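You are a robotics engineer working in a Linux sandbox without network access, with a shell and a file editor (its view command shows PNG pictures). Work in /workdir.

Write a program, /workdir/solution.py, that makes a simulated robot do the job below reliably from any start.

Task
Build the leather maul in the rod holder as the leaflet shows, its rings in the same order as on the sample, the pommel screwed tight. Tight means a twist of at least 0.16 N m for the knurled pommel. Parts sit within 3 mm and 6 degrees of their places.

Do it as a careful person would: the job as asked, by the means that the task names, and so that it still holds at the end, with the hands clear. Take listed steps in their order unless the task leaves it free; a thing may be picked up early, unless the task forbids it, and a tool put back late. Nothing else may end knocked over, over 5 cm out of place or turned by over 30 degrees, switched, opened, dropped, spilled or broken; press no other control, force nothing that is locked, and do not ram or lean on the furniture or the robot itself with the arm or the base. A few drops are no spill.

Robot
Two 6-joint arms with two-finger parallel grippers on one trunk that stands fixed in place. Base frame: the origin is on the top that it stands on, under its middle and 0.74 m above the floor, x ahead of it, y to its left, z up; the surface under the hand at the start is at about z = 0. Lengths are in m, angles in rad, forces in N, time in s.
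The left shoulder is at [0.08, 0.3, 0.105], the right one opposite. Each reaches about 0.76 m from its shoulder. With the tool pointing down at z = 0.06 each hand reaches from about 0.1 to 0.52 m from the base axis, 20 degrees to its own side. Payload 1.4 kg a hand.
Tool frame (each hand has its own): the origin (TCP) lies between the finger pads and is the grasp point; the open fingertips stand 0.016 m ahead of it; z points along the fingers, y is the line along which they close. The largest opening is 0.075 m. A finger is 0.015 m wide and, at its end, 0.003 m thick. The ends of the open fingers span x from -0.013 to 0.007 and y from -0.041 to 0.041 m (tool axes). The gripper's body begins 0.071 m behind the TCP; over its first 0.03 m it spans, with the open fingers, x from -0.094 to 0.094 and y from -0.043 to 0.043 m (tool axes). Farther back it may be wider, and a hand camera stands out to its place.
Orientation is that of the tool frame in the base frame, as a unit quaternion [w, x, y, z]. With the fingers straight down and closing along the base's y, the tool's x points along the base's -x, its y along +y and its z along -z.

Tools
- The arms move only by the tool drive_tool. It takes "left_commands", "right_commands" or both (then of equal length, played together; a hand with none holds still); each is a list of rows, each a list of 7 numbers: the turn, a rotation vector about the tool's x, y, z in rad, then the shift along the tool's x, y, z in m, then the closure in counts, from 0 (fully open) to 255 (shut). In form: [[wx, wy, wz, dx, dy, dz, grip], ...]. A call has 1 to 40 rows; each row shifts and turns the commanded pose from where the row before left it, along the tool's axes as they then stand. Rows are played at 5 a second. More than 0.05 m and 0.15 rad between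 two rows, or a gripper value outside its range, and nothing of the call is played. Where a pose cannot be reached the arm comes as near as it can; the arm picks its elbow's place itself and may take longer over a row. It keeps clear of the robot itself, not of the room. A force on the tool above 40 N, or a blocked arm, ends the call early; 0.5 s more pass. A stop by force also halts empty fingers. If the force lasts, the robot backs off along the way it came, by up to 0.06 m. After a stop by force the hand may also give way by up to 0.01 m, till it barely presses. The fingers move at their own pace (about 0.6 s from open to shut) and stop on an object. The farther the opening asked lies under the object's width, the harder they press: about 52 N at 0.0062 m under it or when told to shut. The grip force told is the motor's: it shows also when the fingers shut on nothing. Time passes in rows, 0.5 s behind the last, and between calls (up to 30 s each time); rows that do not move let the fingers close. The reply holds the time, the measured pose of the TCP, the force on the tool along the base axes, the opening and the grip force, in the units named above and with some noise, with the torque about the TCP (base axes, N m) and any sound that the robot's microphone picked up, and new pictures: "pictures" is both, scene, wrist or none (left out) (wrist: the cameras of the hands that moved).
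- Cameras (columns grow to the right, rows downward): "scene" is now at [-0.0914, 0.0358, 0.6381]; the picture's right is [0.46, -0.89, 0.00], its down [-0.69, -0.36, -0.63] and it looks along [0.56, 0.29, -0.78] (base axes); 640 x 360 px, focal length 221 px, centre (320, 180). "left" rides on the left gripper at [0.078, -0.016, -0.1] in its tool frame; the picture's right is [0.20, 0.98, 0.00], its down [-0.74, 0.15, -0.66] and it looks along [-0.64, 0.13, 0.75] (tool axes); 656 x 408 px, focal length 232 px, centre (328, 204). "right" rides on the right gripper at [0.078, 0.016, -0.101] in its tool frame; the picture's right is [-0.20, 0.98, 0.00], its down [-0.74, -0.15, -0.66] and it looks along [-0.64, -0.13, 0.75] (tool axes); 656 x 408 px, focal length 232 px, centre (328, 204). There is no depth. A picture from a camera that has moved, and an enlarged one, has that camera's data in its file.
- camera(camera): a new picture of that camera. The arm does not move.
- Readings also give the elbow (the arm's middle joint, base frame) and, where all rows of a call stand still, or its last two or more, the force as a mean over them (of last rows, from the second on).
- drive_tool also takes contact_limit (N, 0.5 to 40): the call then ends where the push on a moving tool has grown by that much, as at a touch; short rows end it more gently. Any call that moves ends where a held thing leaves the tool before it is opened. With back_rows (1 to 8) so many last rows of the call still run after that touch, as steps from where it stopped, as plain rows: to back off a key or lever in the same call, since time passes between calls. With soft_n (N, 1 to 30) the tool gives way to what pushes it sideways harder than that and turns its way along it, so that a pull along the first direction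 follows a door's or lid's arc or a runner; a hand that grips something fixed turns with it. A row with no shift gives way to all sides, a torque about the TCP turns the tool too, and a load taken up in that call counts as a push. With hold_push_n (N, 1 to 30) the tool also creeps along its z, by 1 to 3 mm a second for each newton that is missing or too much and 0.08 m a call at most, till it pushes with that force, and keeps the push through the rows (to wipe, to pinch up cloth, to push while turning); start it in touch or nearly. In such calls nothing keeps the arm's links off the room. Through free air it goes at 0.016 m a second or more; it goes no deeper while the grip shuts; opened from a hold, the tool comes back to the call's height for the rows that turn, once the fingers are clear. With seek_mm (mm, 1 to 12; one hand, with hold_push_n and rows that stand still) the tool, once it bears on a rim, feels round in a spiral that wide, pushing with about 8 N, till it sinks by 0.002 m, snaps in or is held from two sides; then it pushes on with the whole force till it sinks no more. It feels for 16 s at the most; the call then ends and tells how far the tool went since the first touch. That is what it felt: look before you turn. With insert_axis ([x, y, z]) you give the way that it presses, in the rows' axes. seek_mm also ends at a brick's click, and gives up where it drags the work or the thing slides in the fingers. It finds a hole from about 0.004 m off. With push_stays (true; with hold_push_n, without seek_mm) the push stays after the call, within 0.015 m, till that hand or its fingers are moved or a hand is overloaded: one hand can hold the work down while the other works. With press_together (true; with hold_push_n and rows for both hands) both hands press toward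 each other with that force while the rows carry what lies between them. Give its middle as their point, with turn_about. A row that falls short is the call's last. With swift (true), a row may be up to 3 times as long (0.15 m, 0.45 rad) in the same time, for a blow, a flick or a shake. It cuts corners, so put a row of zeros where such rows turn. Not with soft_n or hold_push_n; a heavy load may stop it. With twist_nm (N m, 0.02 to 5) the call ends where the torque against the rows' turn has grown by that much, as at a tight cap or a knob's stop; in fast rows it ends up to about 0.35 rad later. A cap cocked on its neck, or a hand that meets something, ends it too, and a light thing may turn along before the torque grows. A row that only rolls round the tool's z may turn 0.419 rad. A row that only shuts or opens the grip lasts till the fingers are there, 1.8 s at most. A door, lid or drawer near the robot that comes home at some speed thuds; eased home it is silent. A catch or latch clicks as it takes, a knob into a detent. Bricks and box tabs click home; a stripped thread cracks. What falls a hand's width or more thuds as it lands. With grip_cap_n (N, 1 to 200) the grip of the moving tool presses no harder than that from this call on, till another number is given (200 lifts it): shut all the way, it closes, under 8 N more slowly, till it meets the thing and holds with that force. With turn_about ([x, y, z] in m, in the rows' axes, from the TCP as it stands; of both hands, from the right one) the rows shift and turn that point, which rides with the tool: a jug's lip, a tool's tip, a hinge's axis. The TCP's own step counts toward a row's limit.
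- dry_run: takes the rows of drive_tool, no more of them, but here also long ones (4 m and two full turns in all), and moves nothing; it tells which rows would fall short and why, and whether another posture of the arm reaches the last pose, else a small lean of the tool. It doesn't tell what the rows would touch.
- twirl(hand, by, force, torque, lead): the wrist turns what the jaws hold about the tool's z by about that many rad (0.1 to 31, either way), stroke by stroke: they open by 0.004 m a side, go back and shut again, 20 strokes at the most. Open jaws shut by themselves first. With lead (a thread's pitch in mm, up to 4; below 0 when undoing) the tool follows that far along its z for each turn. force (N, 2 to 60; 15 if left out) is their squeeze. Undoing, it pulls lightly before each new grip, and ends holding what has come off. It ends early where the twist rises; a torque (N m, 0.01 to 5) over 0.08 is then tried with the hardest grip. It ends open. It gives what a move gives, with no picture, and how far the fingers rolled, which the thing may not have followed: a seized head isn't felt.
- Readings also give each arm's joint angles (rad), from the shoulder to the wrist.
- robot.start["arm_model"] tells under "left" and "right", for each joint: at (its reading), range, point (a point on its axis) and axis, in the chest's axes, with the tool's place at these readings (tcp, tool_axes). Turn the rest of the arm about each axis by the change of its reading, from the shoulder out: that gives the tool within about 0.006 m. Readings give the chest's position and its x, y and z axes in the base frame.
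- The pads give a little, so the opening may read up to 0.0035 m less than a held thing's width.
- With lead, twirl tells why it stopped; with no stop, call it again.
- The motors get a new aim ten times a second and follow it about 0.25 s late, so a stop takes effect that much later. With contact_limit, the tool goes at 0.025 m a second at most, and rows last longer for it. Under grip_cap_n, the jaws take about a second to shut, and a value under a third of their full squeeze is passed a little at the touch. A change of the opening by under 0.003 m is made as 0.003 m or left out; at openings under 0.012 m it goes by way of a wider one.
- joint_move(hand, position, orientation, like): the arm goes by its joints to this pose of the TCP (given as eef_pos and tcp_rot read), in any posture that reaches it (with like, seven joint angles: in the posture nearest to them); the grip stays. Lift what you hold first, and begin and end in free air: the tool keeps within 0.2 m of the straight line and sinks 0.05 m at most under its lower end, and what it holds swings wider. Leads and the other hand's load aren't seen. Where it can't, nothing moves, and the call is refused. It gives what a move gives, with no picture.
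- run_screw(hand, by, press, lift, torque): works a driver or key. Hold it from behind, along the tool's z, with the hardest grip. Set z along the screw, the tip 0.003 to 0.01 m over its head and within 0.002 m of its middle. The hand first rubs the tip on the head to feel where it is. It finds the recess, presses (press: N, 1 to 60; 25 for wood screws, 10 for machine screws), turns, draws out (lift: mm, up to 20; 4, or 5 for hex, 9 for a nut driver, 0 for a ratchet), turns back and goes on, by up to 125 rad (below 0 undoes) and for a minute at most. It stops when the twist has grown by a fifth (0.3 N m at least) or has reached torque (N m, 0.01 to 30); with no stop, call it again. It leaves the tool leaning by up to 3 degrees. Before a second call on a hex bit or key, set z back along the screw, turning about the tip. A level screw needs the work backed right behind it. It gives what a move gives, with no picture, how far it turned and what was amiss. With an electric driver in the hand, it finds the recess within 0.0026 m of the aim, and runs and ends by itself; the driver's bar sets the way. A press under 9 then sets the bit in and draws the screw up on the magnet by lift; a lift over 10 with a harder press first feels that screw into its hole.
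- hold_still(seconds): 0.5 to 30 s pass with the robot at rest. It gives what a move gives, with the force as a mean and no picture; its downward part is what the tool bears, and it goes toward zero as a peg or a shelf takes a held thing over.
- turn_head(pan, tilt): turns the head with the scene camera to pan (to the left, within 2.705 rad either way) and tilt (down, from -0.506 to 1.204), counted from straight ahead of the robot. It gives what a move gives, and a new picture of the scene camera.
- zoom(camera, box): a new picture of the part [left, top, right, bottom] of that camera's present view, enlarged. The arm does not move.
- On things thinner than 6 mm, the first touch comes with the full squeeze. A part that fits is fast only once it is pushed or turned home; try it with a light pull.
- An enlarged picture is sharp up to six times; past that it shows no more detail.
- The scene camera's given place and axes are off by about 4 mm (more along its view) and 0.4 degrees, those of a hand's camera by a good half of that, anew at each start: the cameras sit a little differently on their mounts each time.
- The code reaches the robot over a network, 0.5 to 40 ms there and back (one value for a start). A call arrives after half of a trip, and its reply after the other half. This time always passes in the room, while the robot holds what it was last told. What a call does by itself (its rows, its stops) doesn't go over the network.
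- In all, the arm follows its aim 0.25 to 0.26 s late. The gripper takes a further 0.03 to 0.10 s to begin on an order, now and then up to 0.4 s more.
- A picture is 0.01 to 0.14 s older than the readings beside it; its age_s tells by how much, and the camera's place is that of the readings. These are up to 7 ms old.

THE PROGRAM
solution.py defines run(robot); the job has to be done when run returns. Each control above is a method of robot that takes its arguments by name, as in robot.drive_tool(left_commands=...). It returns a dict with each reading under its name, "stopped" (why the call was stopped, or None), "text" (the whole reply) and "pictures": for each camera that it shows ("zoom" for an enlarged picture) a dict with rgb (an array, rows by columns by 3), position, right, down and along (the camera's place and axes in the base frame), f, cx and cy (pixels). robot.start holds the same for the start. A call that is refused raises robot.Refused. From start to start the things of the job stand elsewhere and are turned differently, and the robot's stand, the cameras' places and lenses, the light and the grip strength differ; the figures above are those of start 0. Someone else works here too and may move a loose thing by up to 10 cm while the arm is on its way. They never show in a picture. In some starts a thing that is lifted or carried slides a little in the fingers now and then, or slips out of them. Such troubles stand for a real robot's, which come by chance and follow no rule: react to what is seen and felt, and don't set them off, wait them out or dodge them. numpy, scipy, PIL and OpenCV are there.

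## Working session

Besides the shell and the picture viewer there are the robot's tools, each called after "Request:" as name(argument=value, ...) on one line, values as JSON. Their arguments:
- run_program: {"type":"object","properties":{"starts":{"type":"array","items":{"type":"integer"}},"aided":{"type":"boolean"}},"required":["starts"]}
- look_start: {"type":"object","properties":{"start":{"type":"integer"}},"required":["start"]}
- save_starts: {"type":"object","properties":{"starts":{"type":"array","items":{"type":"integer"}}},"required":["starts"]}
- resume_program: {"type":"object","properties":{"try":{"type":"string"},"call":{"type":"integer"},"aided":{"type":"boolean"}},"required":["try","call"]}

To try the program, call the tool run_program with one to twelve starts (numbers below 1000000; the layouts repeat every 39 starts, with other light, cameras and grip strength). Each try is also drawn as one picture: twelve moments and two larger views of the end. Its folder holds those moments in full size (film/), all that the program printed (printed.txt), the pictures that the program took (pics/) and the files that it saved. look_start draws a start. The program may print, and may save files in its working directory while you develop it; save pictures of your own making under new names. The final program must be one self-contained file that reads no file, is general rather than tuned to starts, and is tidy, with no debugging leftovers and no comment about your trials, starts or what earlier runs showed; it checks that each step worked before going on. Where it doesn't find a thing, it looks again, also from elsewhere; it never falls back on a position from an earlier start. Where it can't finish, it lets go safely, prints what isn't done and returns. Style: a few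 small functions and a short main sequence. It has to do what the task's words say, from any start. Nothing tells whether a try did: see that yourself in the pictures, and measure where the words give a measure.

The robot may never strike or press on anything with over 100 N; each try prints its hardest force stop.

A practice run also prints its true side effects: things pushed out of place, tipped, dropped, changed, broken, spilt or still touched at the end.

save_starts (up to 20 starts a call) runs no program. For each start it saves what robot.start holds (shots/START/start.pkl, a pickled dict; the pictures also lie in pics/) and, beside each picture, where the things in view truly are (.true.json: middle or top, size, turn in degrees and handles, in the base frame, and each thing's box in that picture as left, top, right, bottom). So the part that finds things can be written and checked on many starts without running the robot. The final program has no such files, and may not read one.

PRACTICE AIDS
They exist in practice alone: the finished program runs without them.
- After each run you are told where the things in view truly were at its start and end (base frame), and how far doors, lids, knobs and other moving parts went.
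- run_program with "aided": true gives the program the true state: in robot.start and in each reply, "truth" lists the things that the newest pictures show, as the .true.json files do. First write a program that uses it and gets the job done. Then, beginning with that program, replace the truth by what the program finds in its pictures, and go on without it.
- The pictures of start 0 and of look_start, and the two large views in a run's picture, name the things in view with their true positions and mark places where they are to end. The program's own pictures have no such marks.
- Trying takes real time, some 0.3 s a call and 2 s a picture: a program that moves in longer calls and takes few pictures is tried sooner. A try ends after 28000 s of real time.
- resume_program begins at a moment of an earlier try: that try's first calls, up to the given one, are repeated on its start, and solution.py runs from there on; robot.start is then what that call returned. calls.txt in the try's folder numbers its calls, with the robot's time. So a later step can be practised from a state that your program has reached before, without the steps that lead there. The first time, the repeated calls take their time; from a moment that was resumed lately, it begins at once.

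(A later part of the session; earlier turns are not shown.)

```bash
cd /workdir && cat src/30_arm.py src/40_survey.py
```

```text
# ---------------------------------------------------------------- the arms

JOINTS = [0, 1, 3, 4, 5, 6]
SQUARE = np.array([0, 0, 90, 90, 90, 0]) * DEG
PARKED = np.array([0, -38, 97, 6, 90, 80]) * DEG
FRICTION = np.array([1.1, 1.2, 1.3, 2., 1.4, 1.3]) * DEG
STIFFNESS = np.array([80., 80., 80., 10., 10., 10.])
WIDEST = 75 * MM
LINK_BALLS = [[(60, 20, 40), (60, 55, 40), (78, 100, 48)],
              [(80, 160, 36), (80, 200, 32), (80, 240, 32), (80, 280, 34), (80, 320, 40), (80, 369, 56)],
              [(100, 415, 55), (150, 429, 44), (195, 429, 34), (235, 429, 32), (275, 429, 34)],
              [(325, 429, 42), (365, 405, 40), (360, 355, 40)],
              [(325, 355, 35)]]


class Arm:
    """Kinematics of one arm, its readings, and the pose that it was last told."""

    def __init__(self, robot, hand):
        self.robot, self.hand = robot, hand
        model, chest = robot.start["arm_model"][hand], robot.start["chest position"]
        self.zero, self.range, self.axes = (np.array(model[key])[JOINTS] for key in ("at", "range", "axis"))
        self.pivots = np.array(model["point"])[JOINTS] + chest
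        self.tool = Pose(np.add(model["tcp"], chest), Rotation.from_matrix(np.transpose(model["tool_axes"])).as_matrix())
        self.pivots, self.axes, self.tool, self.zero = *self.joints(SQUARE), self.forward(SQUARE), SQUARE
        self.read(robot.start)
        self.told, self.opening, self.held, self.refuge = self.pose, WIDEST, None, None
        self.view = Picture(robot.start["pictures"][hand])
        self.mount = self.pose.inverse @ self.view.pose
        fingers, quality = fit(self.view, [Fingers(self.width)], self.pose, .003)
        self.mount_error = self.pose.inverse @ fingers.p * (quality > .6)
        self.bear(self.q)

    def links(self, q):
        """Turn and shift of each link from the square posture, for one posture or many."""
        R, t, turns, shifts = np.eye(3), np.zeros(3), [], []
        for pivot, axis, change in zip(self.pivots, unit(self.axes), (q - self.zero).T):
            step = turn(change[..., None] * axis)
            R, t = R @ step, t + (R @ (pivot - step @ pivot)[..., None])[..., 0]
            turns.append(R)
            shifts.append(t)
        return np.array(turns), np.array(shifts)

    def joints(self, q):
        R, t = self.links(q)
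        return np.einsum("kij,kj->ki", R, self.pivots) + t, np.einsum("kij,kj->ki", R, self.axes)

    def forward(self, q):
        R, t = self.links(q)
        return Pose(t[-1], R[-1]) @ self.tool

    def hand_balls(self, opening, held=None):
        """Balls (x, y, z, radius) in the tool's frame round the fingers, the gripper, the camera and what is held."""
        balls = [(x, side * (opening / 2 / MM + r - 1), 16 - back, r) for side in (-1, 1)
                 for back, r in ((3, 3), (12, 4), (26, 7), (45, 11), (65, 14)) for x in np.linspace(8 - r, 1.5 * r - 8 - 1.15 * back, 3)]
        balls += [(x, y, -83, 20) for x in (-8, -45, -78) for y in (-25, 25)]
        balls += [(-44, 0, -120, 33), (-44, 0, -160, 33), (40, 0, -122, 15), (85, -16 * np.sign(self.pivots[0, 1]), -112, 22)]
        balls = np.array(balls) * MM
        balls[:, 3] += .06 * norm(balls[:, :3])
        for solid in held.kind.shape if held else ():
            low, high, r = solid.z[0], solid.z[-1], solid.r.max()
            small = min(r, (high - low) / 2)
            points = circle(np.arange(10) * .63) * (r - small) + np.linspace(low + small, high - small, 10)[:, None] * UP
            balls = np.vstack([balls, np.c_[held.pose @ points, np.full(10, small)]])
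        return balls

    def body(self, qs, opening, held=None):
        """Middles of balls round the whole arm for some postures, their radii, and the links that they ride on."""
        arm = [(k, x * MM, self.pivots[0, 1], z * MM, (r + 2 * k) * MM) for k, link in enumerate(LINK_BALLS) for x, z, r in link]
        hand = self.hand_balls(opening, held)
        balls = np.vstack([arm, np.c_[np.full(len(hand), 5), self.tool @ hand[:, :3], hand[:, 3]]])
        links = balls[:, 0].astype(int)
        R, t = self.links(np.atleast_2d(qs))
        return np.einsum("knij,kj->nki", R[links], balls[:, 1:4]) + t[links].swapaxes(0, 1), balls[:, 4], links

    def jacobian(self, q, point):
        pivots, axes = self.joints(q)
        return np.c_[np.cross(axes, point - pivots), axes].T

    def solve(self, pose, spare=2 * DEG):
        """The posture for a pose of the tool, or None."""
        base, shoulder, elbow, bend = self.pivots[:4]
        centre = np.r_[self.pivots[5, :2], self.pivots[4, 2]]
        motion = pose @ self.tool.inverse
        wrist = motion @ centre - base
        heading = np.arctan2(wrist[1], wrist[0])
        pitch, side, roll = Rotation.from_matrix(turn(-UP * heading) @ motion.R).as_euler("YXZ")
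        reach = base + wrist @ turn(UP * heading) - turn([0, pitch, 0]) @ (centre - bend) - shoulder
        upper, fore, reach = (v[0] + 1j * v[2] for v in (elbow - shoulder, bend - elbow, reach))
        cosine = (abs(reach) ** 2 - abs(upper) ** 2 - abs(fore) ** 2) / (2 * abs(upper * fore))
        if abs(cosine) > .98 or norm(wrist * FLAT) < .05:
            return None
        fold = np.angle(fore / upper) + np.arccos(cosine)
        swing = np.angle((upper + fore * np.exp(-1j * fold)) / reach)
        signs = np.sign(self.axes[range(6), [2, 1, 1, 1, 0, 2]])
        q = SQUARE + signs * [heading, swing, fold, pitch - swing - fold, side, roll]
        return q if (q > self.range[:, 0] + spare).all() and (q < self.range[:, 1] - spare).all() else None

    def bearing(self, point):
        return np.arctan2(*(point - self.pivots[0])[1::-1])

    def read(self, reply):
        w, x, y, z = reply[self.hand + "_tcp_rot"]
        self.pose = Pose(np.array(reply[self.hand + "_eef_pos"]), Rotation.from_quat([x, y, z, w]).as_matrix())
        self.q = np.array(reply[self.hand + "_joint angles"])[JOINTS]
        self.width, self.reply = reply[self.hand + "_gripper_width"], reply

    def bear(self, q):
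        """Sets how far a command has to lead each joint, either way, before it moves with its load in this posture."""
        sag = self.jacobian(q, self.forward(q).p)[2] * (self.held.kind.weight if self.held else 0) / STIFFNESS
        self.lead = np.array([sag - FRICTION, sag + FRICTION])

    def allowed(self, pose, way_out):
        """Whether the robot keeps enough room to its own body at a pose, all round it and on the way out."""
        around = [Pose(pose.p + .012 * way, turn(np.cross(UP, way) * 2 * DEG) @ pose.R) for way in circle(np.arange(4) * np.pi / 2)]
        poses = [self.told, *map(self.forward, np.linspace(self.q, self.solve(pose + way_out), 9)[1:]), *around]
        rows = [[*turn_vector(step.R).tolist(), *step.p.tolist(), 0] for step in (a.inverse @ b for a, b in zip(poses, poses[1:]))]
        return "short" not in self.robot.dry_run(**{self.hand + "_commands": rows})["text"]

    def drive(self, poses, step=.045, **options):
        """Moves straight from pose to pose."""
        rows = []
        for pose in poses:
            shift, spin = pose.p - self.told.p, turn_vector(self.told.R.T @ pose.R)
            count = int(max(norm(shift) / step, norm(spin) / min(3.1 * step + .06, .14))) + 1
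            for k in range(count):
                row = np.r_[spin, shift @ self.told.R @ turn(spin * k / count)] / count
                rows.append([*row.tolist(), round(255 * (1 - self.opening / WIDEST))])
            self.told = pose
        for first in range(0, len(rows), 40):
            self.read(self.robot.drive_tool(**{self.hand + "_commands": rows[first:first + 40]}, **options))
            reason = self.reply["stopped"] or "out of reach" in self.reply["text"] and "a pose is out of reach"
            if reason and "blocked" in reason and first + 40 >= len(rows) and norm(self.told.p - self.pose.p) < .035:
                self.jump(self.told)
            elif reason:
                self.jump(self.pose)
                raise Stopped(reason)

    def sweep(self, start, goal):
        """Postures, a row apart, on the way that is straight in the joints."""
        R, t = (v[-1] for v in self.links(np.linspace(start, goal, 9)))
        reach = norm(np.diff(R @ self.tool.p + t, axis=0)).max() / .04
        spin = norm(turn_vector(R[1:] @ R[:-1].transpose(0, 2, 1))).max() / .13
        return list(np.linspace(start, goal, int(8 * max(reach, spin)) + 2)[1:])

    def jump(self, pose):
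        """A short move after which the commanded pose is known again."""
        q, self.told = np.insert(self.q, 2, 0).tolist(), self.pose
        orientation = np.roll(Rotation.from_matrix(pose.R).as_quat(), 1).tolist()
        self.read(self.robot.joint_move(hand=self.hand, position=pose.p.tolist(), orientation=orientation, like=q))
        self.told = pose

    def follow(self, qs, step=.045, **options):
        """Goes through postures closely: each joint's command leads by what its load and its friction take."""
        ways = (np.diff([self.q, *qs], axis=0) / (.1 * step)).clip(-1, 1)
        leads = self.lead.mean(0) + .7 * FRICTION * ways
        commands = np.array([*(qs + leads), qs[-1] + leads[-1], qs[-1] + self.lead.mean(0)])
        self.drive([self.forward(q) for q in commands.clip(*(self.range + [.01, -.01]).T)], **options)

    def glide(self, poses, step=.012, **options):
        """Follows straight lines from pose to pose."""
        path = [self.pose]
        for goal in poses:
            start = path[-1]
            shift, spin = goal.p - start.p, turn_vector(goal.R @ start.R.T)
            shares = np.linspace(0, 1, int(max(norm(shift), .1 * norm(spin)) / step) + 2)[1:]
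            path += [Pose(start.p + share * shift, turn(share * spin) @ start.R) for share in shares]
        qs = [self.solve(pose, -5 * DEG) for pose in path]
        if any(q is None for q in qs):
            raise Trouble("a pose is out of reach")
        self.follow(np.array(qs[1:]) + self.q - qs[0], step, **options)

    def nudge(self, goal, point, slack, tries=5, step=.008):
        """Brings a point of the tool to its place at the goal, in pulses that break the joints' friction."""
        for _ in range(tries):
            miss = np.r_[goal @ point - self.pose @ point, turn_vector(goal.R @ self.pose.R.T)] / slack
            change = fewest_joints(self.jacobian(self.q, self.pose @ point) / np.c_[slack], miss)
            if abs(miss).max() < 1 or not change.any():
                return
            start, way, middle = self.q, np.sign(change), self.lead.mean(0)
            lead = np.choose(way.astype(int) + 1, [self.lead[0], middle, self.lead[1]])
            push = change + lead + way * np.minimum(.6 * abs(change), abs(lead - middle) / 2)
            ramp = np.linspace(lead, change + lead, int(norm(goal @ point - self.pose @ point) / step) + 2)[1:-1]
            self.drive([self.forward(start + q) for q in (*ramp, push, change + middle)])
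            went = self.q - start
            stuck = way * np.clip(abs(change), .004, .01)
            self.lead += [way < 0, way > 0] * np.where(abs(went) < .0008, stuck, np.clip((change - went) / 2, -.006, .006))

    def press(self, way, force, seconds, **options):
        """Creeps one way until the tool bears with a force."""
        rows = [[0, 0, 0, 0, 0, 0, round(255 * (1 - self.opening / WIDEST))]] * round(5 * seconds)
        options.update({self.hand + "_commands": rows}, hold_push_n=force, insert_axis=(way @ self.pose.R).tolist())
        self.read(self.robot.drive_tool(**options))
        self.jump(self.pose)

    def jaws(self, opening, **options):
        self.opening = min(opening, WIDEST)
        self.drive([self.told], **options)

    def fingers(self):
        """The fingers, as a cover."""
        return [Fingers(self.width, (self.held.pose @ (UP * self.held.kind.waist))[1] if self.held else 0)], self.pose

    def balls(self, q):
        points, radii, _ = self.body(q, self.opening)
        return Balls(points[0][radii > .012], radii[radii > .012])

    def look(self, point, zoom):
        """An enlarged picture of a point from the hand's camera, placed so that the fingers are where they are read."""
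        self.view.pose = self.pose @ self.mount
        picture = enlarge(self.robot, self.hand, self.view, self.view.project(point), zoom)
        picture.pose += self.pose.R @ -self.mount_error
        return picture


@dataclass(eq=False)
class Balls:
    """An arm's bulk."""
    middles: np.ndarray
    radii: np.ndarray

    def distance(self, points):
        return (distance.cdist(points.reshape(-1, 3), self.middles) - self.radii).min(1).reshape(points.shape[:-1])

    def hides(self, points, eye):
        return self.distance(np.linspace(points, eye + .06 * unit(points - eye), 40)).min(0) < -.005


def fewest_joints(jacobian, miss):
    """A change of few joints that mends most of the miss."""
    damping = (.03 if abs(miss[3:]).max() < 1 else .0005) * (jacobian ** 2).sum(0)
    used = np.array(list(itertools.product((0, 1), repeat=6)))
    parts = jacobian * used[:, None]
    changes = np.linalg.solve(parts.transpose(0, 2, 1) @ parts + np.diag(damping), (miss @ parts)[..., None])[..., 0]
    costs = norm(miss - changes @ jacobian.T) ** 2 + (used * 1e-4 + changes ** 2) @ damping
    return changes[1:][costs[1:].argmin()]


def enlarge(robot, camera, view, pixel, zoom):
    half = view.size / zoom / 2
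    middle = np.clip(pixel, half, view.size - half)
    return Picture(robot.zoom(camera=camera, box=np.r_[middle - half, middle + half].tolist())["pictures"]["zoom"])



# ---------------------------------------------------------------- finding things on the bench

LEVEL = .015
PEG = .0105


def overhead(pictures):
    """A view straight down, a pixel to the mm, pieced from a wide picture and enlargements of it."""
    eye, size = pictures[0].pose.p, (1700, 800)
    view = dict(position=eye, right=[0, -1, 0], down=[-1, 0, 0], along=[0, 0, -1],
                f=(eye[2] - LEVEL) / MM, cx=(.85 - eye[1]) / MM, cy=(.75 - eye[0]) / MM)
    axes = np.transpose([view["right"], view["down"], view["along"]])

    def lens(f, cx, cy):
        return np.array([[f, 0, cx - .5], [0, f, cy - .5], [0, 0, 1]])

    def laid_flat(picture):
        warp = lens(picture.f, *picture.centre) @ picture.pose.R.T @ axes @ np.linalg.inv(lens(view["f"], view["cx"], view["cy"]))
        margin = np.minimum.outer(*(np.bartlett(n) * n for n in picture.size[::-1]))
        layer = cv2.warpPerspective(np.dstack([picture.rgb, margin]).astype("f4"), warp, size, flags=cv2.INTER_LINEAR | cv2.WARP_INVERSE_MAP)
        layer[np.add.outer(warp[2, 1] * np.arange(size[1]), warp[2, 0] * np.arange(size[0])) < -warp[2, 2]] = 0
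        return layer[..., :3], np.maximum(layer[..., 3:] - 4, 0)

    wide, weight = laid_flat(pictures[0])
    total, weight[:] = wide * 1e-3, 1e-3
    for rgb, margin in map(laid_flat, pictures[1:]):
        shown = margin[..., 0] > 0
        total[shown] += rgb[shown] * margin[shown] * wide[shown].sum(0) / (rgb[shown].sum(0) + 1)
        weight += margin
    return Picture(dict(view, rgb=total / weight))


def tint(rgb, wood):
    """Colour against the wood's, as logarithms: red to green, green to blue, and a third of the lightness."""
    return np.log((rgb + 8) / (wood + 8)) @ np.float32([[1, 0, 0], [-1, 1, 1 / 3], [0, -1, 0]])


class Scan:
    """The edges and colours in an overhead view, from which each thing is wiped once it is found."""

    def __init__(self, view, wood):
        self.edges = [(view.grain(1) * np.exp(-k * np.pi / 4 * 1j)).real.clip(0).astype("f4") for k in range(8)]
        self.view, self.colours = view, tint(cv2.blur(view.rgb.astype("f4"), (3, 3)), wood).astype("f4")
        self.open, self.covers = (view.rgb.max(2) > 0).astype("u1"), []

    def patch(self, points):
        hull = cv2.convexHull(self.view.project(points).clip(-1e4, 1e4).astype("i4"))
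        return cv2.fillConvexPoly(np.zeros_like(self.open), hull, 1)

    def wipe(self, thing):
        self.covers.append((thing.kind.shape, thing.pose))
        for solid in thing.kind.shape:
            self.open[cv2.dilate(self.patch(thing.pose @ solid.corners()), np.ones((5, 5))) > 0] = 0

    def wipe_arm(self, arm):
        points, radii, _ = arm.body(arm.q, arm.opening)
        for point, radius in zip(points[0], radii):
            if point[2] < self.view.pose.p[2] - .1:
                self.open[self.patch(point + .9 * radius * circle(np.arange(16) * .39)) > 0] = 0

    def areas(self, mask):
        """The pixels of a mask's two largest areas."""
        mask = cv2.morphologyEx(mask * self.open, cv2.MORPH_OPEN, np.ones((9, 9)))
        labels = ndimage.label(cv2.dilate(mask, np.ones((25, 25))))[0] * mask
        return [np.argwhere(labels == k)[:, ::-1] for k in np.argsort(-np.bincount(labels[labels > 0], minlength=3))[:2]]

    def search(self, kind, attitudes, step=.004):
        """Poses all over the bench at which a kind's outline lies on edges of its colour, with their scores, the best first."""
        tinted = (kind.off_colour(self.colours) < .12).astype("u1") if kind.tints else self.open
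        mask = self.open * cv2.dilate(cv2.erode(tinted, np.ones((2, 2))), np.ones((8, 8)))
        edges = np.array([cv2.dilate(way * mask, cv2.getStructuringElement(cv2.MORPH_ELLIPSE, (5, 5))) for way in self.edges])
        cells, offsets = np.mgrid[.05:.7:.2, -.7:.8:.2].transpose(1, 2, 0), np.arange(-.1, .0999, step)
        scores = np.zeros((len(attitudes), cells.shape[0], len(offsets), cells.shape[1], len(offsets)))
        for k, i, j in np.ndindex(len(attitudes), *cells.shape[:2]):
            pose = attitudes[k] + np.r_[cells[i, j], 0]
            points, along = outline(self.view, kind.shape, pose, (), border=-200)
            pixels = self.view.project((pose @ points)[:, None] + offsets[:, None] * FLAT).clip(0, self.view.size - 1).astype(int)
            ways = np.round(np.arctan2(along[:, 1], along[:, 0]) * 8 / np.pi).astype(int) % 8
            scores[k, i, :, j] = edges[ways[:, None, None], pixels[:, :, None, 1], pixels[:, None, :, 0]].sum(0) / max(len(ways), 50)
        scores = scores.reshape(len(attitudes), len(cells) * len(offsets), -1)
        best = cv2.GaussianBlur(scores.max(0), (3, 3), .5)
        spots = np.argwhere(best == ndimage.maximum_filter(best, 7))
        return [(best[i, j], attitudes[scores[:, i, j].argmax()] + np.r_[cells[0, 0] - .1 + [i * step, j * step], 0])
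                for i, j in spots[np.argsort(-best[tuple(spots.T)])[:kind.count + 4]]]

    def fixture(self, kind, guesses, spin, shift=.004):
        """The best match for a thing that stands flat on the bench."""
        pose, quality = max((fit(self.view, kind.shape, pose, shift * FLAT, 0, spin) for pose in guesses), key=lambda pair: pair[1])
        if quality < .2:
            raise Trouble(f"the {kind.name} is not in sight")
        return Thing(kind, pose, quality=quality)


def headings(first, last, step, pose=Pose(np.zeros(3))):
    return [pose.turned(turn(UP * yaw * DEG), np.zeros(3)) for yaw in range(first, last, step)]


def box(name, low, high):
    low, high = np.array(low), np.array(high)
    return Thing(Kind(name, [Slab(*(high - low) / MM)]), Pose(np.r_[(low + high)[:2] / 2, low[2]]))


def find_top(scan):
    """The wooden top, from its far left corner."""
    wooden = cv2.erode((norm(scan.colours * [1, 1, .3]) < .08).astype("u1"), np.ones((5, 5)))
    corner = scan.view.spot(np.array([np.argmax(wooden.mean(0) > .12), np.argmax(wooden.mean(1) > .05)]) - 2, 0)
    return box("bench", corner - [.9, 1.16, .1], corner)


def find_leaflet(scan, top):
    paper = (scan.colours[..., 2] > 0) & (scan.colours[..., 1] < -.07)
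    pixels = scan.areas(cv2.dilate(paper * scan.patch(top.corners), np.ones((5, 5))))[0]
    if len(pixels) < 20000:
        raise Trouble("the leaflet is not in sight")
    left, right = (scan.view.spot(pixels[(pixels @ [side, 2]).argmax()] - [2 * side, 2], 0) for side in (-1, 1))
    R = align(np.array([0., 1., 0.]), left - right) @ turn([0, -60 * DEG, 0])
    return Thing(LEAFLET, Pose((left + right) / 2 + R[:, 0] * .152, R))


def find_mats(scan):
    for pixels in scan.areas(norm((scan.colours - [.025, -.06, -.11]) * [1, 1.2, .5]) < .055):
        if len(pixels) > 10000:
            middle = scan.view.spot((pixels.min(0) + pixels.max(0)) / 2, MAT.height) * FLAT
            guesses = [pose + middle + shift for pose in headings(-4, 5, 4) for shift in .014 * circle(np.arange(4) * np.pi / 2)]
            yield scan.fixture(MAT, guesses, .03, .01)


def find_fixtures(scan, top):
    leaflet = find_leaflet(scan, top)
    scan.wipe(leaflet)
    holder = scan.fixture(HOLDER, [pose for _, pose in scan.search(HOLDER, headings(-45, 45, 15))], .06)
    socket = scan.fixture(Kind("socket", SOCKET), [holder.pose @ pose for pose in headings(0, 60, 30)], .02, .001)
    holder.pose.R = holder.pose.R @ turn(UP * np.pi / 2 * (np.cos(6 * turn_vector(holder.pose.R.T @ socket.pose.R)[2]) < 0))
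    sample = scan.fixture(SAMPLE, [pose for _, pose in scan.search(SAMPLE, headings(0, 1, 1))], 0, .012)
    scan.wipe(sample)
    pedestal = scan.fixture(PEDESTAL, [pose + sample.pose.p for pose in headings(-45, 45, 15)], .1)
    return [holder, sample, pedestal, leaflet, *find_mats(scan)]


def ground(fixed, points):
    """The height of the bench, or of a mat or a plate, under some points."""
    return np.max([thing.kind.shape[0].height * MM * (thing.distance(points * FLAT + UP * MM) < 0)
                   for thing in fixed if thing.kind in (MAT, HOLDER, PEDESTAL)], 0)


def resting(fixed, kind, place):
    """How a round thing can rest at a place: flat, or leaning on an edge."""
    around, radius = circle(np.arange(36) * np.pi / 18), kind.shape[0].r[0]
    heights = ground(fixed, place + radius * around)
    step, share = heights.max(), np.mean(heights > 0)
    levels = [step] * int(share > .35) + [0] * int(share < .25)
    poses = [Pose(place * FLAT + UP * (level + PEG * (kind is WASHER))) for level in levels]
    if 0 < share < .75:
        slope = np.arcsin(min(step / radius / (1 + max(np.cos(np.pi * share), 0)), .7))
        poses.append(Pose(place * FLAT + UP * radius * np.sin(slope), turn(np.cross(unit(heights @ around), UP) * slope)))
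    return poses


def settle(scan, fixed, kind, guess):
    """Fits a part where a search has seen it, resting on whatever is there."""
    view, rim, fits = scan.view, UP * min(kind.height, .015), []
    pixel = view.project(guess @ rim)
    for pose in resting(fixed, kind, guess.p):
        pose += view.spot(pixel, (pose @ rim)[2]) - pose @ rim
        fits.append(fit(view, kind.shape, pose, .003 * FLAT, .12 * (pose.axis[2] < 1)))
    if max(quality for _, quality in fits) < .6:
        fits.append(fit(view, kind.shape, guess, .003 * FLAT, .15))
    pose, quality = max(fits, key=lambda pair: pair[1] + .05 * (pair[0].axis[2] == 1) - (pair[0].axis[2] < .75))
    face = pose @ (rim + circle(np.arange(24) * .26) * kind.radius * .8)
    colour = np.median(sample(scan.colours, view.project(face)), 0)
    return Thing(kind, pose, colour, quality - max(kind.off_colour(colour) - .07, 0) * 2)


def find_round(scan, fixed, wanted):
    """The round things that lie flat or lean on an edge."""
    attitudes = [Pose(UP * .007)] + headings(0, 360, 90, Pose(UP * .007, turn([.42, 0, 0])))
    hits = [(score, kind, pose) for kind in wanted for score, pose in scan.search(kind, attitudes)]
    found = []
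    for part in sorted((settle(scan, fixed, kind, pose) for score, kind, pose in hits if score > .42), key=lambda part: -part.quality):
        pixel = scan.view.project(part.middle)
        if part.quality > .33 and all(norm(scan.view.project(other.middle) - pixel) > 22 for other in found):
            found.append(part)
    return found


def lying(step):
    """Attitudes of the rod as it lies on its flange and its tip."""
    R = turn([0, np.pi / 2 + np.arctan2(.026 - .005, .226 - .015), 0])
    return headings(0, 360, step, Pose(-UP * (R @ [.026, 0, .015])[2], R))


def find_rod(scan, fixed):
    """The rod, standing or else lying."""
    view, fits = scan.view, []
    for _, pose in scan.search(ROD, [Pose(UP * .004)])[:3]:
        foot = view.spot(view.project(pose.p), ground(fixed, pose.p + .01 * circle(np.arange(6))).max())
        fits += [fit(view, ROD.shape, Pose(foot, turn(UP * spin)), .003 * FLAT, .005, .1) for spin in (0, .5)]
    if max(quality for _, quality in fits) < .5:
        head = Kind("head", ROD.shape[1:2] + [Solid([(5, 15), (5, 70)])], STEEL)
        for _, pose in scan.search(head, lying(10)):
            fits += [fit(view, ROD.shape, Pose(pose.p, pose.R @ turn(UP * spin)), leeway(pose.p - view.pose.p, .003, .003), .06, .15, scan.covers)
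                     for spin in (0, .5)]
    pose, quality = max(fits, key=lambda pair: pair[1])
    return [Thing(ROD, pose, quality=quality)] * (quality > .3)


def photograph(robot):
    """A wide picture of the bench and enlargements of all its parts."""
    wide = Picture(robot.turn_head(pan=0., tilt=1.)["pictures"]["scene"])
    spots = np.array([(x, y, 0) for x in (.15, .46) for y in (.52, .175, -.175, -.52)])
    return [wide] + [enlarge(robot, "scene", wide, wide.project(spot), (wide.pose.inverse @ spot)[2] * 1050 / wide.f) for spot in spots]


def find_room(top, holder):
    """The walls at the bench's far and left edges, and the shelf that overhangs its right side."""
    (x, y, _), (front, middle, _) = top.corners.max(0), holder.pose.p
    return [box("back wall", (x + .01, -2, 0), (2, 2, 2)), box("left wall", (-1, y, 0), (2, 2, 2)),
            box("shelf", (front + .165, -2, .39), (2, middle - .22, 1))]


def leather(colour):
    return min(LEATHERS, key=lambda name: unlike(colour, LEATHERS[name]))


def band_colour(picture, wood, pose, height):
    """The colour of a stack of rings at some height."""
    eye = pose.inverse @ picture.pose.p
    points = circle(np.arctan2(eye[1], eye[0]) + np.linspace(-.7, .7, 15)) * RING.radius + UP * height
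    return np.median(tint(sample(picture.rgb.astype("f4"), picture.project(pose @ points)), wood), 0)


def exposure(picture, wide):
    """How much brighter an enlargement is than the picture that it is cut from."""
    pixels = np.mgrid[.1:.9:20j, .1:.9:20j].reshape(2, -1).T * picture.size
    points = picture.pose @ np.c_[pixels - picture.centre, np.full(len(pixels), picture.f)]
    return np.mean(sample(picture.rgb.astype("f4"), pixels), 0) / np.mean(sample(wide.rgb.astype("f4"), wide.project(points)), 0)


def ring_order(robot, wide, wood, pose):
    """The leathers of the sample's rings, from the bottom up."""
    picture = enlarge(robot, "scene", wide, wide.project(pose @ (UP * .17)), min(1200 / wide.f, 6))
    pose = certain(fit(picture, SAMPLE.shape, pose, leeway((pose.p - wide.pose.p) * FLAT, .012, .003) * FLAT), SAMPLE.name, .42)
    heights = SAMPLE.shape[2].z[0] + (np.arange(RING.count) + .5) * RING.height
    return [leather(band_colour(picture, wood * exposure(picture, wide), pose, height)) for height in heights]
```

```bash
cd /workdir && cat src/50_bench.py src/55_plan.py src/60_pick.py
```

```text
# ---------------------------------------------------------------- what stands where, and ways round it

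HOVER = .055


class Bench:
    """Both arms and all that is known to stand round them."""

    def __init__(self, robot):
        self.robot, self.arms = robot, [Arm(robot, hand) for hand in ("left", "right")]
        self.fixed, self.loose, self.built, self.empty, self.order = [], [], [], [], []
        self.setbacks, self.random, self.sightings = 0, np.random.default_rng(0), {}

    def whim(self):
        """A chance cost, so that a step that has failed is tried in another way."""
        return self.random.random() * min(self.setbacks, 3)

    def other(self, arm):
        return self.arms[arm is self.arms[0]]

    def park(self):
        for arm in self.arms:
            self.travel(arm, PARKED)

    def add(self, kind):
        self.built.append(Thing(kind, next_seat(self)))
        self.setbacks = 0

    def survey(self):
        """Looks at the whole bench from the head, with the arms parked."""
        pictures = photograph(self.robot)
        self.wide, view = pictures[0], overhead(pictures)
        self.wood = np.median(view.rgb[550:700, 700:1000], (0, 1))
        scan = Scan(view, self.wood)
        if not self.order:
            self.top, self.fixed = find_top(scan), []
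            self.blind(scan)
            fixtures = find_fixtures(scan, self.top)
            self.holder, self.sample, self.pedestal = fixtures[:3]
            self.fixed = [self.top, *fixtures, *find_room(self.top, self.holder), *MOUNTS]
            self.order = ring_order(self.robot, self.wide, self.wood, self.sample.pose)
        self.loose = []
        for thing in self.spot(scan, [kind for kind in (*PARTS, STAND) if self.missing(kind)]):
            self.loose += [thing] * bool(self.missing(thing.kind))

    def look_around(self, kind):
        """Looks for a kind of part with the hands' cameras, and pauses after each view."""
        for (swing, roll), arm in itertools.product(((45, -90), (0, -90), (-45, 90), (0, 90), (-60, -90), (90, 90)), self.arms):
            side = np.sign(arm.pivots[0, 1]) * DEG
            R = pointing(swing * side, 35 * DEG) @ turn(UP * roll * side)
            q = arm.solve(Pose(arm.pivots[0] * FLAT + .2 * circle(swing * side) + UP * .28, R))
            if self.gaps(arm, q, WIDEST, None, self.obstacles(arm, parked=True)).min() > .02:
                self.travel(arm, q)
                wide = Picture(self.robot.camera(camera=arm.hand)["pictures"][arm.hand])
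                view = overhead([wide] + [enlarge(self.robot, arm.hand, wide, wide.size * k, 1.9) for k in np.ndindex(2, 2)])
                spots = np.mgrid[0:.5:.01, -.7:.7:.01, 0:1].reshape(3, -1).T
                colours = sample(view.rgb.astype("f4"), view.project(spots[(self.top.distance(spots) < MM) & (ground(self.fixed, spots) == 0)]))
                scan = Scan(view, np.median(colours[colours.min(1) > 0], 0))
                for thing in self.spot(scan, [kind]):
                    if thing.quality > .5 and all(other.distance(thing.middle) > .025 for other in self.loose if other.kind is kind):
                        self.loose.append(thing)
                yield

    def blind(self, scan):
        """Wipes what is not loose from a scan."""
        corners = self.top.corners[:4]
        scan.open &= scan.patch(np.vstack([corners, corners + [.3, 0, 0]]))
        for arm in self.arms:
            scan.wipe_arm(arm)
        for thing in [*MOUNTS, *self.built, *(thing for thing in self.fixed if thing.kind in (SAMPLE, LEAFLET))]:
            scan.wipe(thing)

    def spot(self, scan, kinds):
        """The things of some kinds in a scan, the most certain first; less certain where a hand has found nothing."""
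        self.blind(scan)
        seen = find_rod(scan, self.fixed) if ROD in kinds else []
        for thing in (Thing(Kind("boss", HOLDER.shape[1:]), self.holder.pose), self.pedestal, *seen):
            scan.wipe(thing)
        seen += find_round(scan, self.fixed, [kind for kind in kinds if kind is not ROD])
        for thing in seen:
            thing.quality -= .2 * sum(norm(thing.middle - place) < .015 for place in self.empty)
            thing.quality *= self.top.distance(thing.middle * FLAT) < MM
        return sorted((thing for thing in seen if thing.quality > .3), key=lambda thing: -thing.quality)

    def missing(self, kind):
        return kind.count - sum(thing.kind is kind for thing in self.loose + self.built)

    def gaps(self, arm, qs, opening, held, things):
        """For some postures, how far the arm stays from each thing, and last from itself."""
        points, radii, links = arm.body(qs, opening, held)
        gaps = [(thing.distance(points[:, links > 0]) - radii[links > 0]).min(1) for thing in things]
        near, far = links < 2, links > 2
        own = norm(points[:, near, None] - points[:, None, far]) - radii[near, None] - radii[far]
        wrist = ((points[:, links == 4][:, 0] - arm.pivots[0]) * circle((np.atleast_2d(qs)[:, 0]) * arm.axes[0, 2])).sum(1)
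        return np.array(gaps + [np.minimum(own.min((1, 2)) + .005, wrist - .055)])

    def obstacles(self, arm, parked=False):
        """All that an arm must keep off, with the other arm as it stands or as it would be parked."""
        other = self.other(arm)
        return self.fixed + self.loose + self.built + [other.balls(PARKED if parked else other.q)]

    def clear(self, arm, postures, things):
        """Whether a way through some postures keeps a margin, which may shrink toward its ends."""
        qs = np.vstack([np.linspace(a, b, int(span(a, b) / .02) + 2) for a, b in zip(postures, postures[1:])])
        gaps = self.gaps(arm, qs, max(arm.opening, arm.width), arm.held, things)
        along = np.r_[0, np.cumsum(span(qs[1:], qs[:-1]))]
        ramps = np.minimum(gaps[:, :1] + .12 * along, gaps[:, -1:] + .12 * (along[-1] - along))
        return (gaps >= np.minimum(ramps - .003, .025)).all()

    def route(self, arm, goal, things):
        """Postures that lead to a goal: straight, or by way of one or two others."""
        if self.clear(arm, [arm.q, goal], things):
            return [goal]
        random = np.random.default_rng(0)
        ways = arm.q + np.sort(random.random((600, 2, 1)), 1) * (goal - arm.q)
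        ways += random.normal(size=(600, 2, 6)) * [.3, .4, .4, .4, .3, .4] * random.random((600, 1, 1)) * 1.5
        ways[:300, 1] = ways[:300, 0]
        ways = ways.clip(arm.range[:, 0] + .06, arm.range[:, 1] - .06)
        free = self.gaps(arm, ways.reshape(-1, 6), max(arm.opening, arm.width), arm.held, things).min(0) > .025
        ways = [[arm.q, *way, goal] for way in ways[free.reshape(-1, 2).all(1)]] + [[arm.q, PARKED, PARKED, goal]]
        ways.sort(key=lambda way: sum(map(span, way, way[1:])))
        return next((way[1:] for way in ways if self.clear(arm, way, things)), None)

    def travel(self, arm, goal):
        """Moves an arm to a posture; the other one gives way if need be."""
        if goal is None:
            raise Trouble("a pose is out of reach")
        if span(arm.q, goal) < .025:
            return
        things = self.obstacles(arm)
        crowded = self.gaps(arm, goal, WIDEST, arm.held, things[-1:])[0, 0] < .05 and span(self.other(arm).q, PARKED) > .025
        way = None if crowded else self.route(arm, goal, things)
        for mover in (self.other(arm), arm):
            if way is None and goal is not PARKED:
                self.travel(mover, PARKED)
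                way = self.route(arm, goal, self.obstacles(arm))
        if way is None:
            raise Trouble(f"the {arm.hand} arm has no free way")
        arm.bear(goal)
        arm.refuge = None
        arm.follow([q for a, b in zip([arm.q] + way, way) if span(a, b) for q in arm.sweep(a, b)])

    def reaches(self, arm, place, hold, lifts, things, step=15):
        """The tool's poses round a place's axis at which it holds a thing there, with their costs, the best first."""
        poses = [place @ spin @ hold.pose.inverse for spin in headings(0, 360, step)]
        ways = [(pose, [pose + UP * lift for lift in lifts] + [pose + standoff(hold.kind, pose)]) for pose in poses]
        found = [(pose, [arm.solve(stop, 4 * DEG) for stop in way]) for pose, way in ways if arm.solve(way[0]) is not None]
        found = [(pose, qs) for pose, qs in found if all(q is not None for q in qs)]
        if not found:
            return []
        qs = np.array([qs for _, qs in found])
        gaps = self.gaps(arm, qs.reshape(-1, 6), gape(hold.kind), None, things).reshape(-1, *qs.shape[:2]).min(2)
        below = [isinstance(thing, Thing) and thing.corners[:, 2].max() < place.p[2] + .002 for thing in things] + [False]
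        room = gaps[~np.array(below)].min(0)
        strain = (((qs - arm.range.mean(1)) / np.ptp(arm.range, axis=1) * 2) ** 4)[..., 1:].sum(2).max(1)
        costs = strain + 2 * (1 - room / .02).clip(0) ** 2 + .2 * abs(qs[:, 0, 5])
        return sorted(((cost, pose) for cost, (pose, _), gap in zip(costs, found, gaps.min(0)) if gap > 0), key=lambda pair: pair[0])


def gape(kind):
    return min(2 * kind.waist + .026, WIDEST)


def standoff(kind, pose):
    """The way back from a pose at which the fingers are round a part."""
    return -pose.axis * .07 if kind is ROD else UP * HOVER


def span(a, b):
    """About how far the hand goes between two postures."""
    return norm((b - a) * [.45, .45, .35, .25, .2, .12])


# ---------------------------------------------------------------- choosing a hand and a grip

SEAT = .021
PROTRUSION = .066
BITES = {DISC: (2, 6), COLLAR: (0, 2), RING: (0, 3), WASHER: (-3, 0), POMMEL: (4, 8)}


def holds(kind):
    """Ways to hold a kind of part, as its pose in the tool's frame, with their costs."""
    if kind is ROD:
        for lean, height in [*itertools.product((62, 68, 76, 86, 100, 116), (.062, .054, .07, .1)), (53, .14), (45, .155)]:
            R = pointing(0, lean * DEG)
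            yield abs(height - .06) * 30 + abs(lean - 62) / 30, Thing(kind, Pose(UP * height - R @ [0, 0, .004], R).inverse)
        return
    for lean, bite in itertools.product((35, 29, 40, 45, 15, 0, -15, -28, -38), BITES[kind]):
        R = pointing(0, lean * DEG)
        corner = np.array([-.002 * np.sign(lean), 0, bite * MM])
        yield abs(lean - 35) / 15 + (bite != BITES[kind][0]), Thing(kind, Pose(corner - R @ FINGER[2 + (lean <= 0)], R).inverse)


def next_seat(bench):
    """Where the next part comes to rest."""
    height = SEAT + ROD.shape[1].z[-1] + sum(part.kind.height for part in bench.built[1:]) if bench.built else SEAT
    return bench.holder.pose + UP * height


def tip_of(bench):
    return Pose(bench.holder.pose.p + UP * (SEAT + ROD.height))


def plunge(bench):
    """How far down the rod a hand can bring the next part."""
    return np.clip(tip_of(bench).p[2] - next_seat(bench).p[2], .018, PROTRUSION) - .009


def stations(bench, arm, hold, step=15):
    """The tool's poses at which a held part stands in the socket or on the rod's tip."""
    things = [thing for thing in bench.obstacles(arm, parked=True) if thing not in bench.built[:1]]
    if hold.kind is ROD:
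        arm.view.pose = arm.mount
        nearer = unit((hold.pose.inverse @ arm.mount.p) * FLAT) * .02
        in_sight = arm.view.shows(arm.view.project(hold.pose @ (nearer - UP * .003)))
        return bench.reaches(arm, next_seat(bench), hold, (0, HOVER), things, step) if in_sight else []
    return bench.reaches(arm, tip_of(bench), hold, (0, -plunge(bench)), things, step)


def cramped(bench, pose):
    return min(norm((arm.pivots[0] - pose.p) * FLAT) for arm in bench.arms) < .25


def picks(bench, parts, ways):
    """The picks (part, arm, hold, tool's pose) of some parts in some ways (cost, arm, hold), the best first."""
    found = []
    for part, (cost, arm, hold) in itertools.product(parts, ways):
        things = [thing for thing in bench.obstacles(arm, parked=True) if thing is not part]
        if norm((part.pose.p - arm.pivots[0]) * FLAT) < .75:
            cost += 3 * max(.6 - part.quality, 0) + bench.whim()
            options = bench.reaches(arm, part.pose, hold, (.004, .025, HOVER), things)
            found += [(cost + extra + bench.whim(), part, arm, hold, pose) for extra, pose in options]
    return [pick[1:] for pick in sorted(found, key=lambda pick: pick[0])]


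def allowed_picks(bench, parts, ways):
    """Those picks that the robot allows; it is asked about a few that are close to an arm's base."""
    asked = 0
    for part, arm, hold, pose in picks(bench, parts, ways):
        asked += cramped(bench, pose)
        if not cramped(bench, pose) or (asked < 20 or asked % 4 == 0) and arm.allowed(pose, standoff(part.kind, pose)):
            yield part, arm, hold, pose


def serving(bench, kind):
    """The ways (cost, arm, hold) in which a kind of part can be brought to its place."""
    least = 5 if kind is ROD else 1
    ways = [(cost, arm, hold, stations(bench, arm, hold)) for arm in bench.arms for cost, hold in holds(kind)]
    ways = [(cost + found[least - 1][0], arm, hold) for cost, arm, hold, found in ways if len(found) >= least]
    return sorted(ways, key=lambda way: way[0])


def free_poses(bench, part, attitudes, arms):
    """Poses at which a part could rest on level ground with room round it, the handiest for some arms first."""
    others = [other for other in bench.fixed + bench.loose + bench.built if other not in (part, bench.top) and other.kind is not MAT]
    spots = np.mgrid[.12:.5:.03, -.6:.7:.03, 0:1].reshape(3, -1).T
    spots[:, 2] = ground(bench.fixed, spots)
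    found = []
    for attitude in attitudes:
        points = spots[:, None] + attitude @ np.vstack([np.linspace(UP * solid.z[0], UP * solid.z[-1], 12) + solid.r.max() * circle(np.arange(12) * 2.6)
                                                        for solid in part.kind.shape])
        room = np.min([other.distance(points) for other in others], (0, 2))
        around = points[:, :, None] * FLAT + .015 * circle(np.arange(4) * np.pi / 2)
        level = np.ptp(ground(bench.fixed, around), axis=(1, 2)) == 0
        level &= (bench.top.distance(around).max((1, 2)) < MM) & (around[..., 0].min((1, 2)) > .07)
        costs = sum((norm((spots - arm.pivots[0]) * FLAT) - .36) ** 2 for arm in arms) - room.clip(0, .06) / 4
        found += [(cost, attitude + spot) for cost, spot in zip(costs[level & (room > .025)], spots[level & (room > .025)])]
    return [pose for _, pose in sorted(found, key=lambda pair: pair[0])]


def set_down(bench, part, arm, hold, then):
    """Where to put a part so that it can be picked up in one of some ways: the part as it would be, and the tool's pose."""
    things, arms = [thing for thing in bench.obstacles(arm, parked=True) if thing is not part], {arm, *(way[1] for way in then[:1])}
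    for attitudes in [headings(0, 1, 1)] + [lying(30)] * (part.kind is ROD):
        for pose in free_poses(bench, part, attitudes, arms)[:40 * len(attitudes)]:
            thing = Thing(part.kind, pose, part.colour)
            options = [pose for _, pose in bench.reaches(arm, pose, hold, (.01, HOVER), things) if not cramped(bench, pose)]
            if options and (not then or any(not cramped(bench, pick[3]) for pick in picks(bench, [thing], then[:12]))):
                return thing, options[0]


def confusion(bench, eye):
    """A cost for a view in which the sample stands behind the rod."""
    return max(1 - angle((tip_of(bench).p - eye) * FLAT, (bench.sample.pose.p - eye) * FLAT) / (15 * DEG), 0)


def watch_posture(bench, arm):
    """A posture from which an arm's camera sees the rod's tip across the other hand's line of sight."""
    tip, things, worker = tip_of(bench).p, bench.obstacles(arm), bench.other(arm)
    line, spots = unit(worker.pose.axis * FLAT), tip + .02 * circle(np.arange(4) * np.pi / 2)
    options = []
    for swing, radius, yaw, lean in itertools.product(range(-90, 91, 15), (.2, .27, .34), (0, -25, 25, -50, 50), (55, 65)):
        heading = arm.bearing(tip) + swing * DEG
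        pose = Pose(arm.pivots[0] * FLAT + radius * circle(heading) + UP * .32, pointing(heading + yaw * DEG, lean * DEG))
        eye = pose @ arm.mount
        right, down, along = eye.inverse @ tip
        in_view = abs(right) < .9 * along and .2 * along + .06 < -down < .85 * along - .04
        q = arm.solve(pose, 4 * DEG) if in_view and norm(pose.p - tip) > .14 else None
        if q is not None:
            cost = abs(unit((tip - eye.p) * FLAT) @ line) + 2 * norm(tip - eye.p) + radius + .2 * span(arm.q, q) + abs(yaw) / 300
            options.append((cost + confusion(bench, eye.p) + .3 * bench.whim(), q, eye.p))
    for _, q, eye in sorted(options, key=lambda option: option[0]):
        if bench.gaps(arm, q, WIDEST, None, things).min() > .025 and things[-1].distance(arm.forward(q).p) > .09:
            if not things[-1].hides(spots, eye).any() and bench.gaps(arm, q, WIDEST, None, things[-1:])[0, 0] > .06:
                return q


# ---------------------------------------------------------------- picking up and putting down

def slack(across, height, tilt=.02, spin=.1):
    return np.array([across * MM, across * MM, height * MM, tilt, tilt, spin])


def mate(hold, near, place):
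    """The tool's pose, close to another, at which what it holds stands at a place."""
    R = align(near.R @ hold.pose.axis, place.axis) @ near.R
    return Pose(place.p - R @ hold.pose.p, R)


def rise(arm):
    """Draws a hand up and back from where it starts, over the standing rod and under the shelf."""
    steps = [(0, .15, 5), (0, .215, 21), (0, .3, 42)] if arm.hand == "left" else [(0, .125, 25), (.05, .2, 38), (.07, .3, 45)]
    arm.drive([Pose(arm.pose.p * FLAT + [-back, 0, height], pointing(0, lean * DEG)) for back, height, lean in steps])
    arm.follow(arm.sweep(arm.q, PARKED))


def locate(bench, arm, part, shift, tilt, zoom):
    """The pose of a part as the hand's camera sees it."""
    if part.kind is ROD:
        picture, shape = arm.look(part.pose @ (UP * .035), zoom * .7), ROD.shape[1:]
    else:
        picture, shape = arm.look(part.middle, zoom), part.kind.shape
    pose, quality = fit(picture, shape, part.pose, shift, tilt, covers=[arm.fingers()])
    if quality < .4:
        bench.empty.append(part.middle)
        raise Trouble(f"the {part.kind.name} is not where it was")
    return pose


def way_out(bench, arm):
    """Straight up, or else low along the rod's length if it lies under something."""
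    lift, back = arm.pose + UP * HOVER, -(arm.pose @ arm.held.pose).axis * FLAT * .13
    tall = [thing for thing in bench.fixed if thing.kind in (LEAFLET, SAMPLE)]
    corners = np.vstack([Thing(arm.held.kind, pose @ arm.held.pose).corners for pose in (lift, arm.pose + UP * HOVER / 2)])
    if min(thing.distance(corners).min() for thing in tall) < .01 and arm.held.kind is ROD:
        return [arm.pose + UP * .02, arm.pose + UP * .03 + back, lift + back]
    return [lift]


def pick(bench, part, arm, hold, pose):
    """Finds a part with the hand's camera, grips it and lifts it."""
    away, expected = standoff(part.kind, pose), part.middle
    arm.opening = gape(part.kind)
    bench.travel(arm, arm.solve(pose + away))
    part.pose = locate(bench, arm, part, leeway(UP, .008, .011), .06, 2.5)
    if norm(part.middle - expected) > .035:
        raise Trouble(f"the {part.kind.name} has been moved")
    arm.refuge = mate(hold, pose, part.pose) + away
    arm.glide([arm.refuge + away * share for share in (-.15, -.6)], .02)
    part.pose = locate(bench, arm, part, .003, .03, 3.5)
    goal = mate(hold, pose, part.pose)
    arm.glide([goal + away * .33, goal + away * .1], .008)
    arm.nudge(goal + UP * .003, hold.pose @ (UP * norm(hold.pose.p)), slack(1.2, 1.5, .03), 3)
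    arm.glide([goal + UP * -.003], .004)
    arm.jaws(0, grip_cap_n=part.kind.squeeze)
    check_grip(arm, part.kind)
    bench.loose.remove(part)
    arm.held, arm.refuge = Thing(part.kind, hold.pose, part.colour), None
    arm.bear(arm.q)
    arm.glide(way_out(bench, arm), .015)
    check_grip(arm, part.kind)


def check_grip(arm, kind):
    if abs(arm.width - 2 * kind.waist + .001) > .005:
        raise Trouble(f"the {kind.name} is not in the fingers")


def see_held(arm, picture, slide, covers=()):
    """Measures how a part sits in the fingers, where it may have slid by about so much, and gives its pose."""
    kind, guess, covers = arm.held.kind, arm.pose @ arm.held.pose, [arm.fingers(), *covers]
    check_grip(arm, kind)
    if kind is ROD:
        spins, shift = headings(-30, 30, 15) if slide > .005 else headings(0, 1, 1), leeway(guess.axis, slide, min(slide, .004))
        fits = [fit(picture, kind.shape, guess @ spin, shift, min(10 * slide, .08), min(20 * slide, .12), covers) for spin in spins]
    else:
        fits = [fit(picture, kind.shape, guess, leeway(arm.pose.R[:, 1], slide / 2, slide), (.02, 30 * slide), covers=covers)]
    arm.held.pose = arm.pose.inverse @ certain(max(fits, key=lambda pair: pair[1]), f"{kind.name} in the fingers", .4)
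    return arm.pose @ arm.held.pose


def inspect(arm):
    """Looks for a part in the fingers after it has been carried."""
    if arm.held.kind is ROD:
        return see_held(arm, arm.look(arm.pose @ arm.held.pose @ (UP * .01), 1.6), .02)
    return see_held(arm, arm.look(arm.pose @ arm.held.middle, 3), .005)


def release(arm):
    """Opens the fingers and draws them clear of what they held."""
    kind = arm.held.kind
    arm.jaws(gape(kind))
    arm.held = None
    arm.bear(arm.q)
    arm.glide([arm.pose + standoff(kind, arm.pose)], .02)


def put_down(bench, arm, then=()):
    """Stands what a hand holds on a free place."""
    with suppress(Trouble):
        inspect(arm)
    found = set_down(bench, arm.held, arm, arm.held, then)
    if not found:
        raise Trouble(f"there is no place for the {arm.held.kind.name}")
    thing, pose = found
    bench.travel(arm, arm.solve(pose + UP * HOVER))
    with suppress(Trouble):
        inspect(arm)
    pose = mate(arm.held, pose, thing.pose)
    arm.glide([pose + UP * .015])
    arm.nudge(pose + UP * .013, arm.held.pose.p, slack(4, 3, .015), 2)
    arm.press(-UP, 2, 3)
    bench.loose.append(thing)
    release(arm)


def fetch(bench, parts, ways):
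    """Picks up one of some parts in one of some ways, if need be after bringing it within reach. Gives the arm."""
    choice = next(allowed_picks(bench, parts, ways), None)
    if choice is None:
        bench.park()
        choice = next(allowed_picks(bench, parts, ways), None)
    if choice is None:
        relays = allowed_picks(bench, parts, [(cost, arm, hold) for arm in bench.arms for cost, hold in holds(parts[0].kind)])
        relay = next((relay for relay in itertools.islice(relays, 12) if set_down(bench, *relay[:3], ways)), None)
        if relay:
            pick(bench, *relay)
            put_down(bench, relay[1], ways)
            choice = next(allowed_picks(bench, bench.loose[-1:], ways), None)
    if choice is None:
        bench.empty += [part.middle for part in parts]
        raise Trouble(f"the {parts[0].kind.name} is out of reach")
    pick(bench, *choice)
    return choice[1]
```

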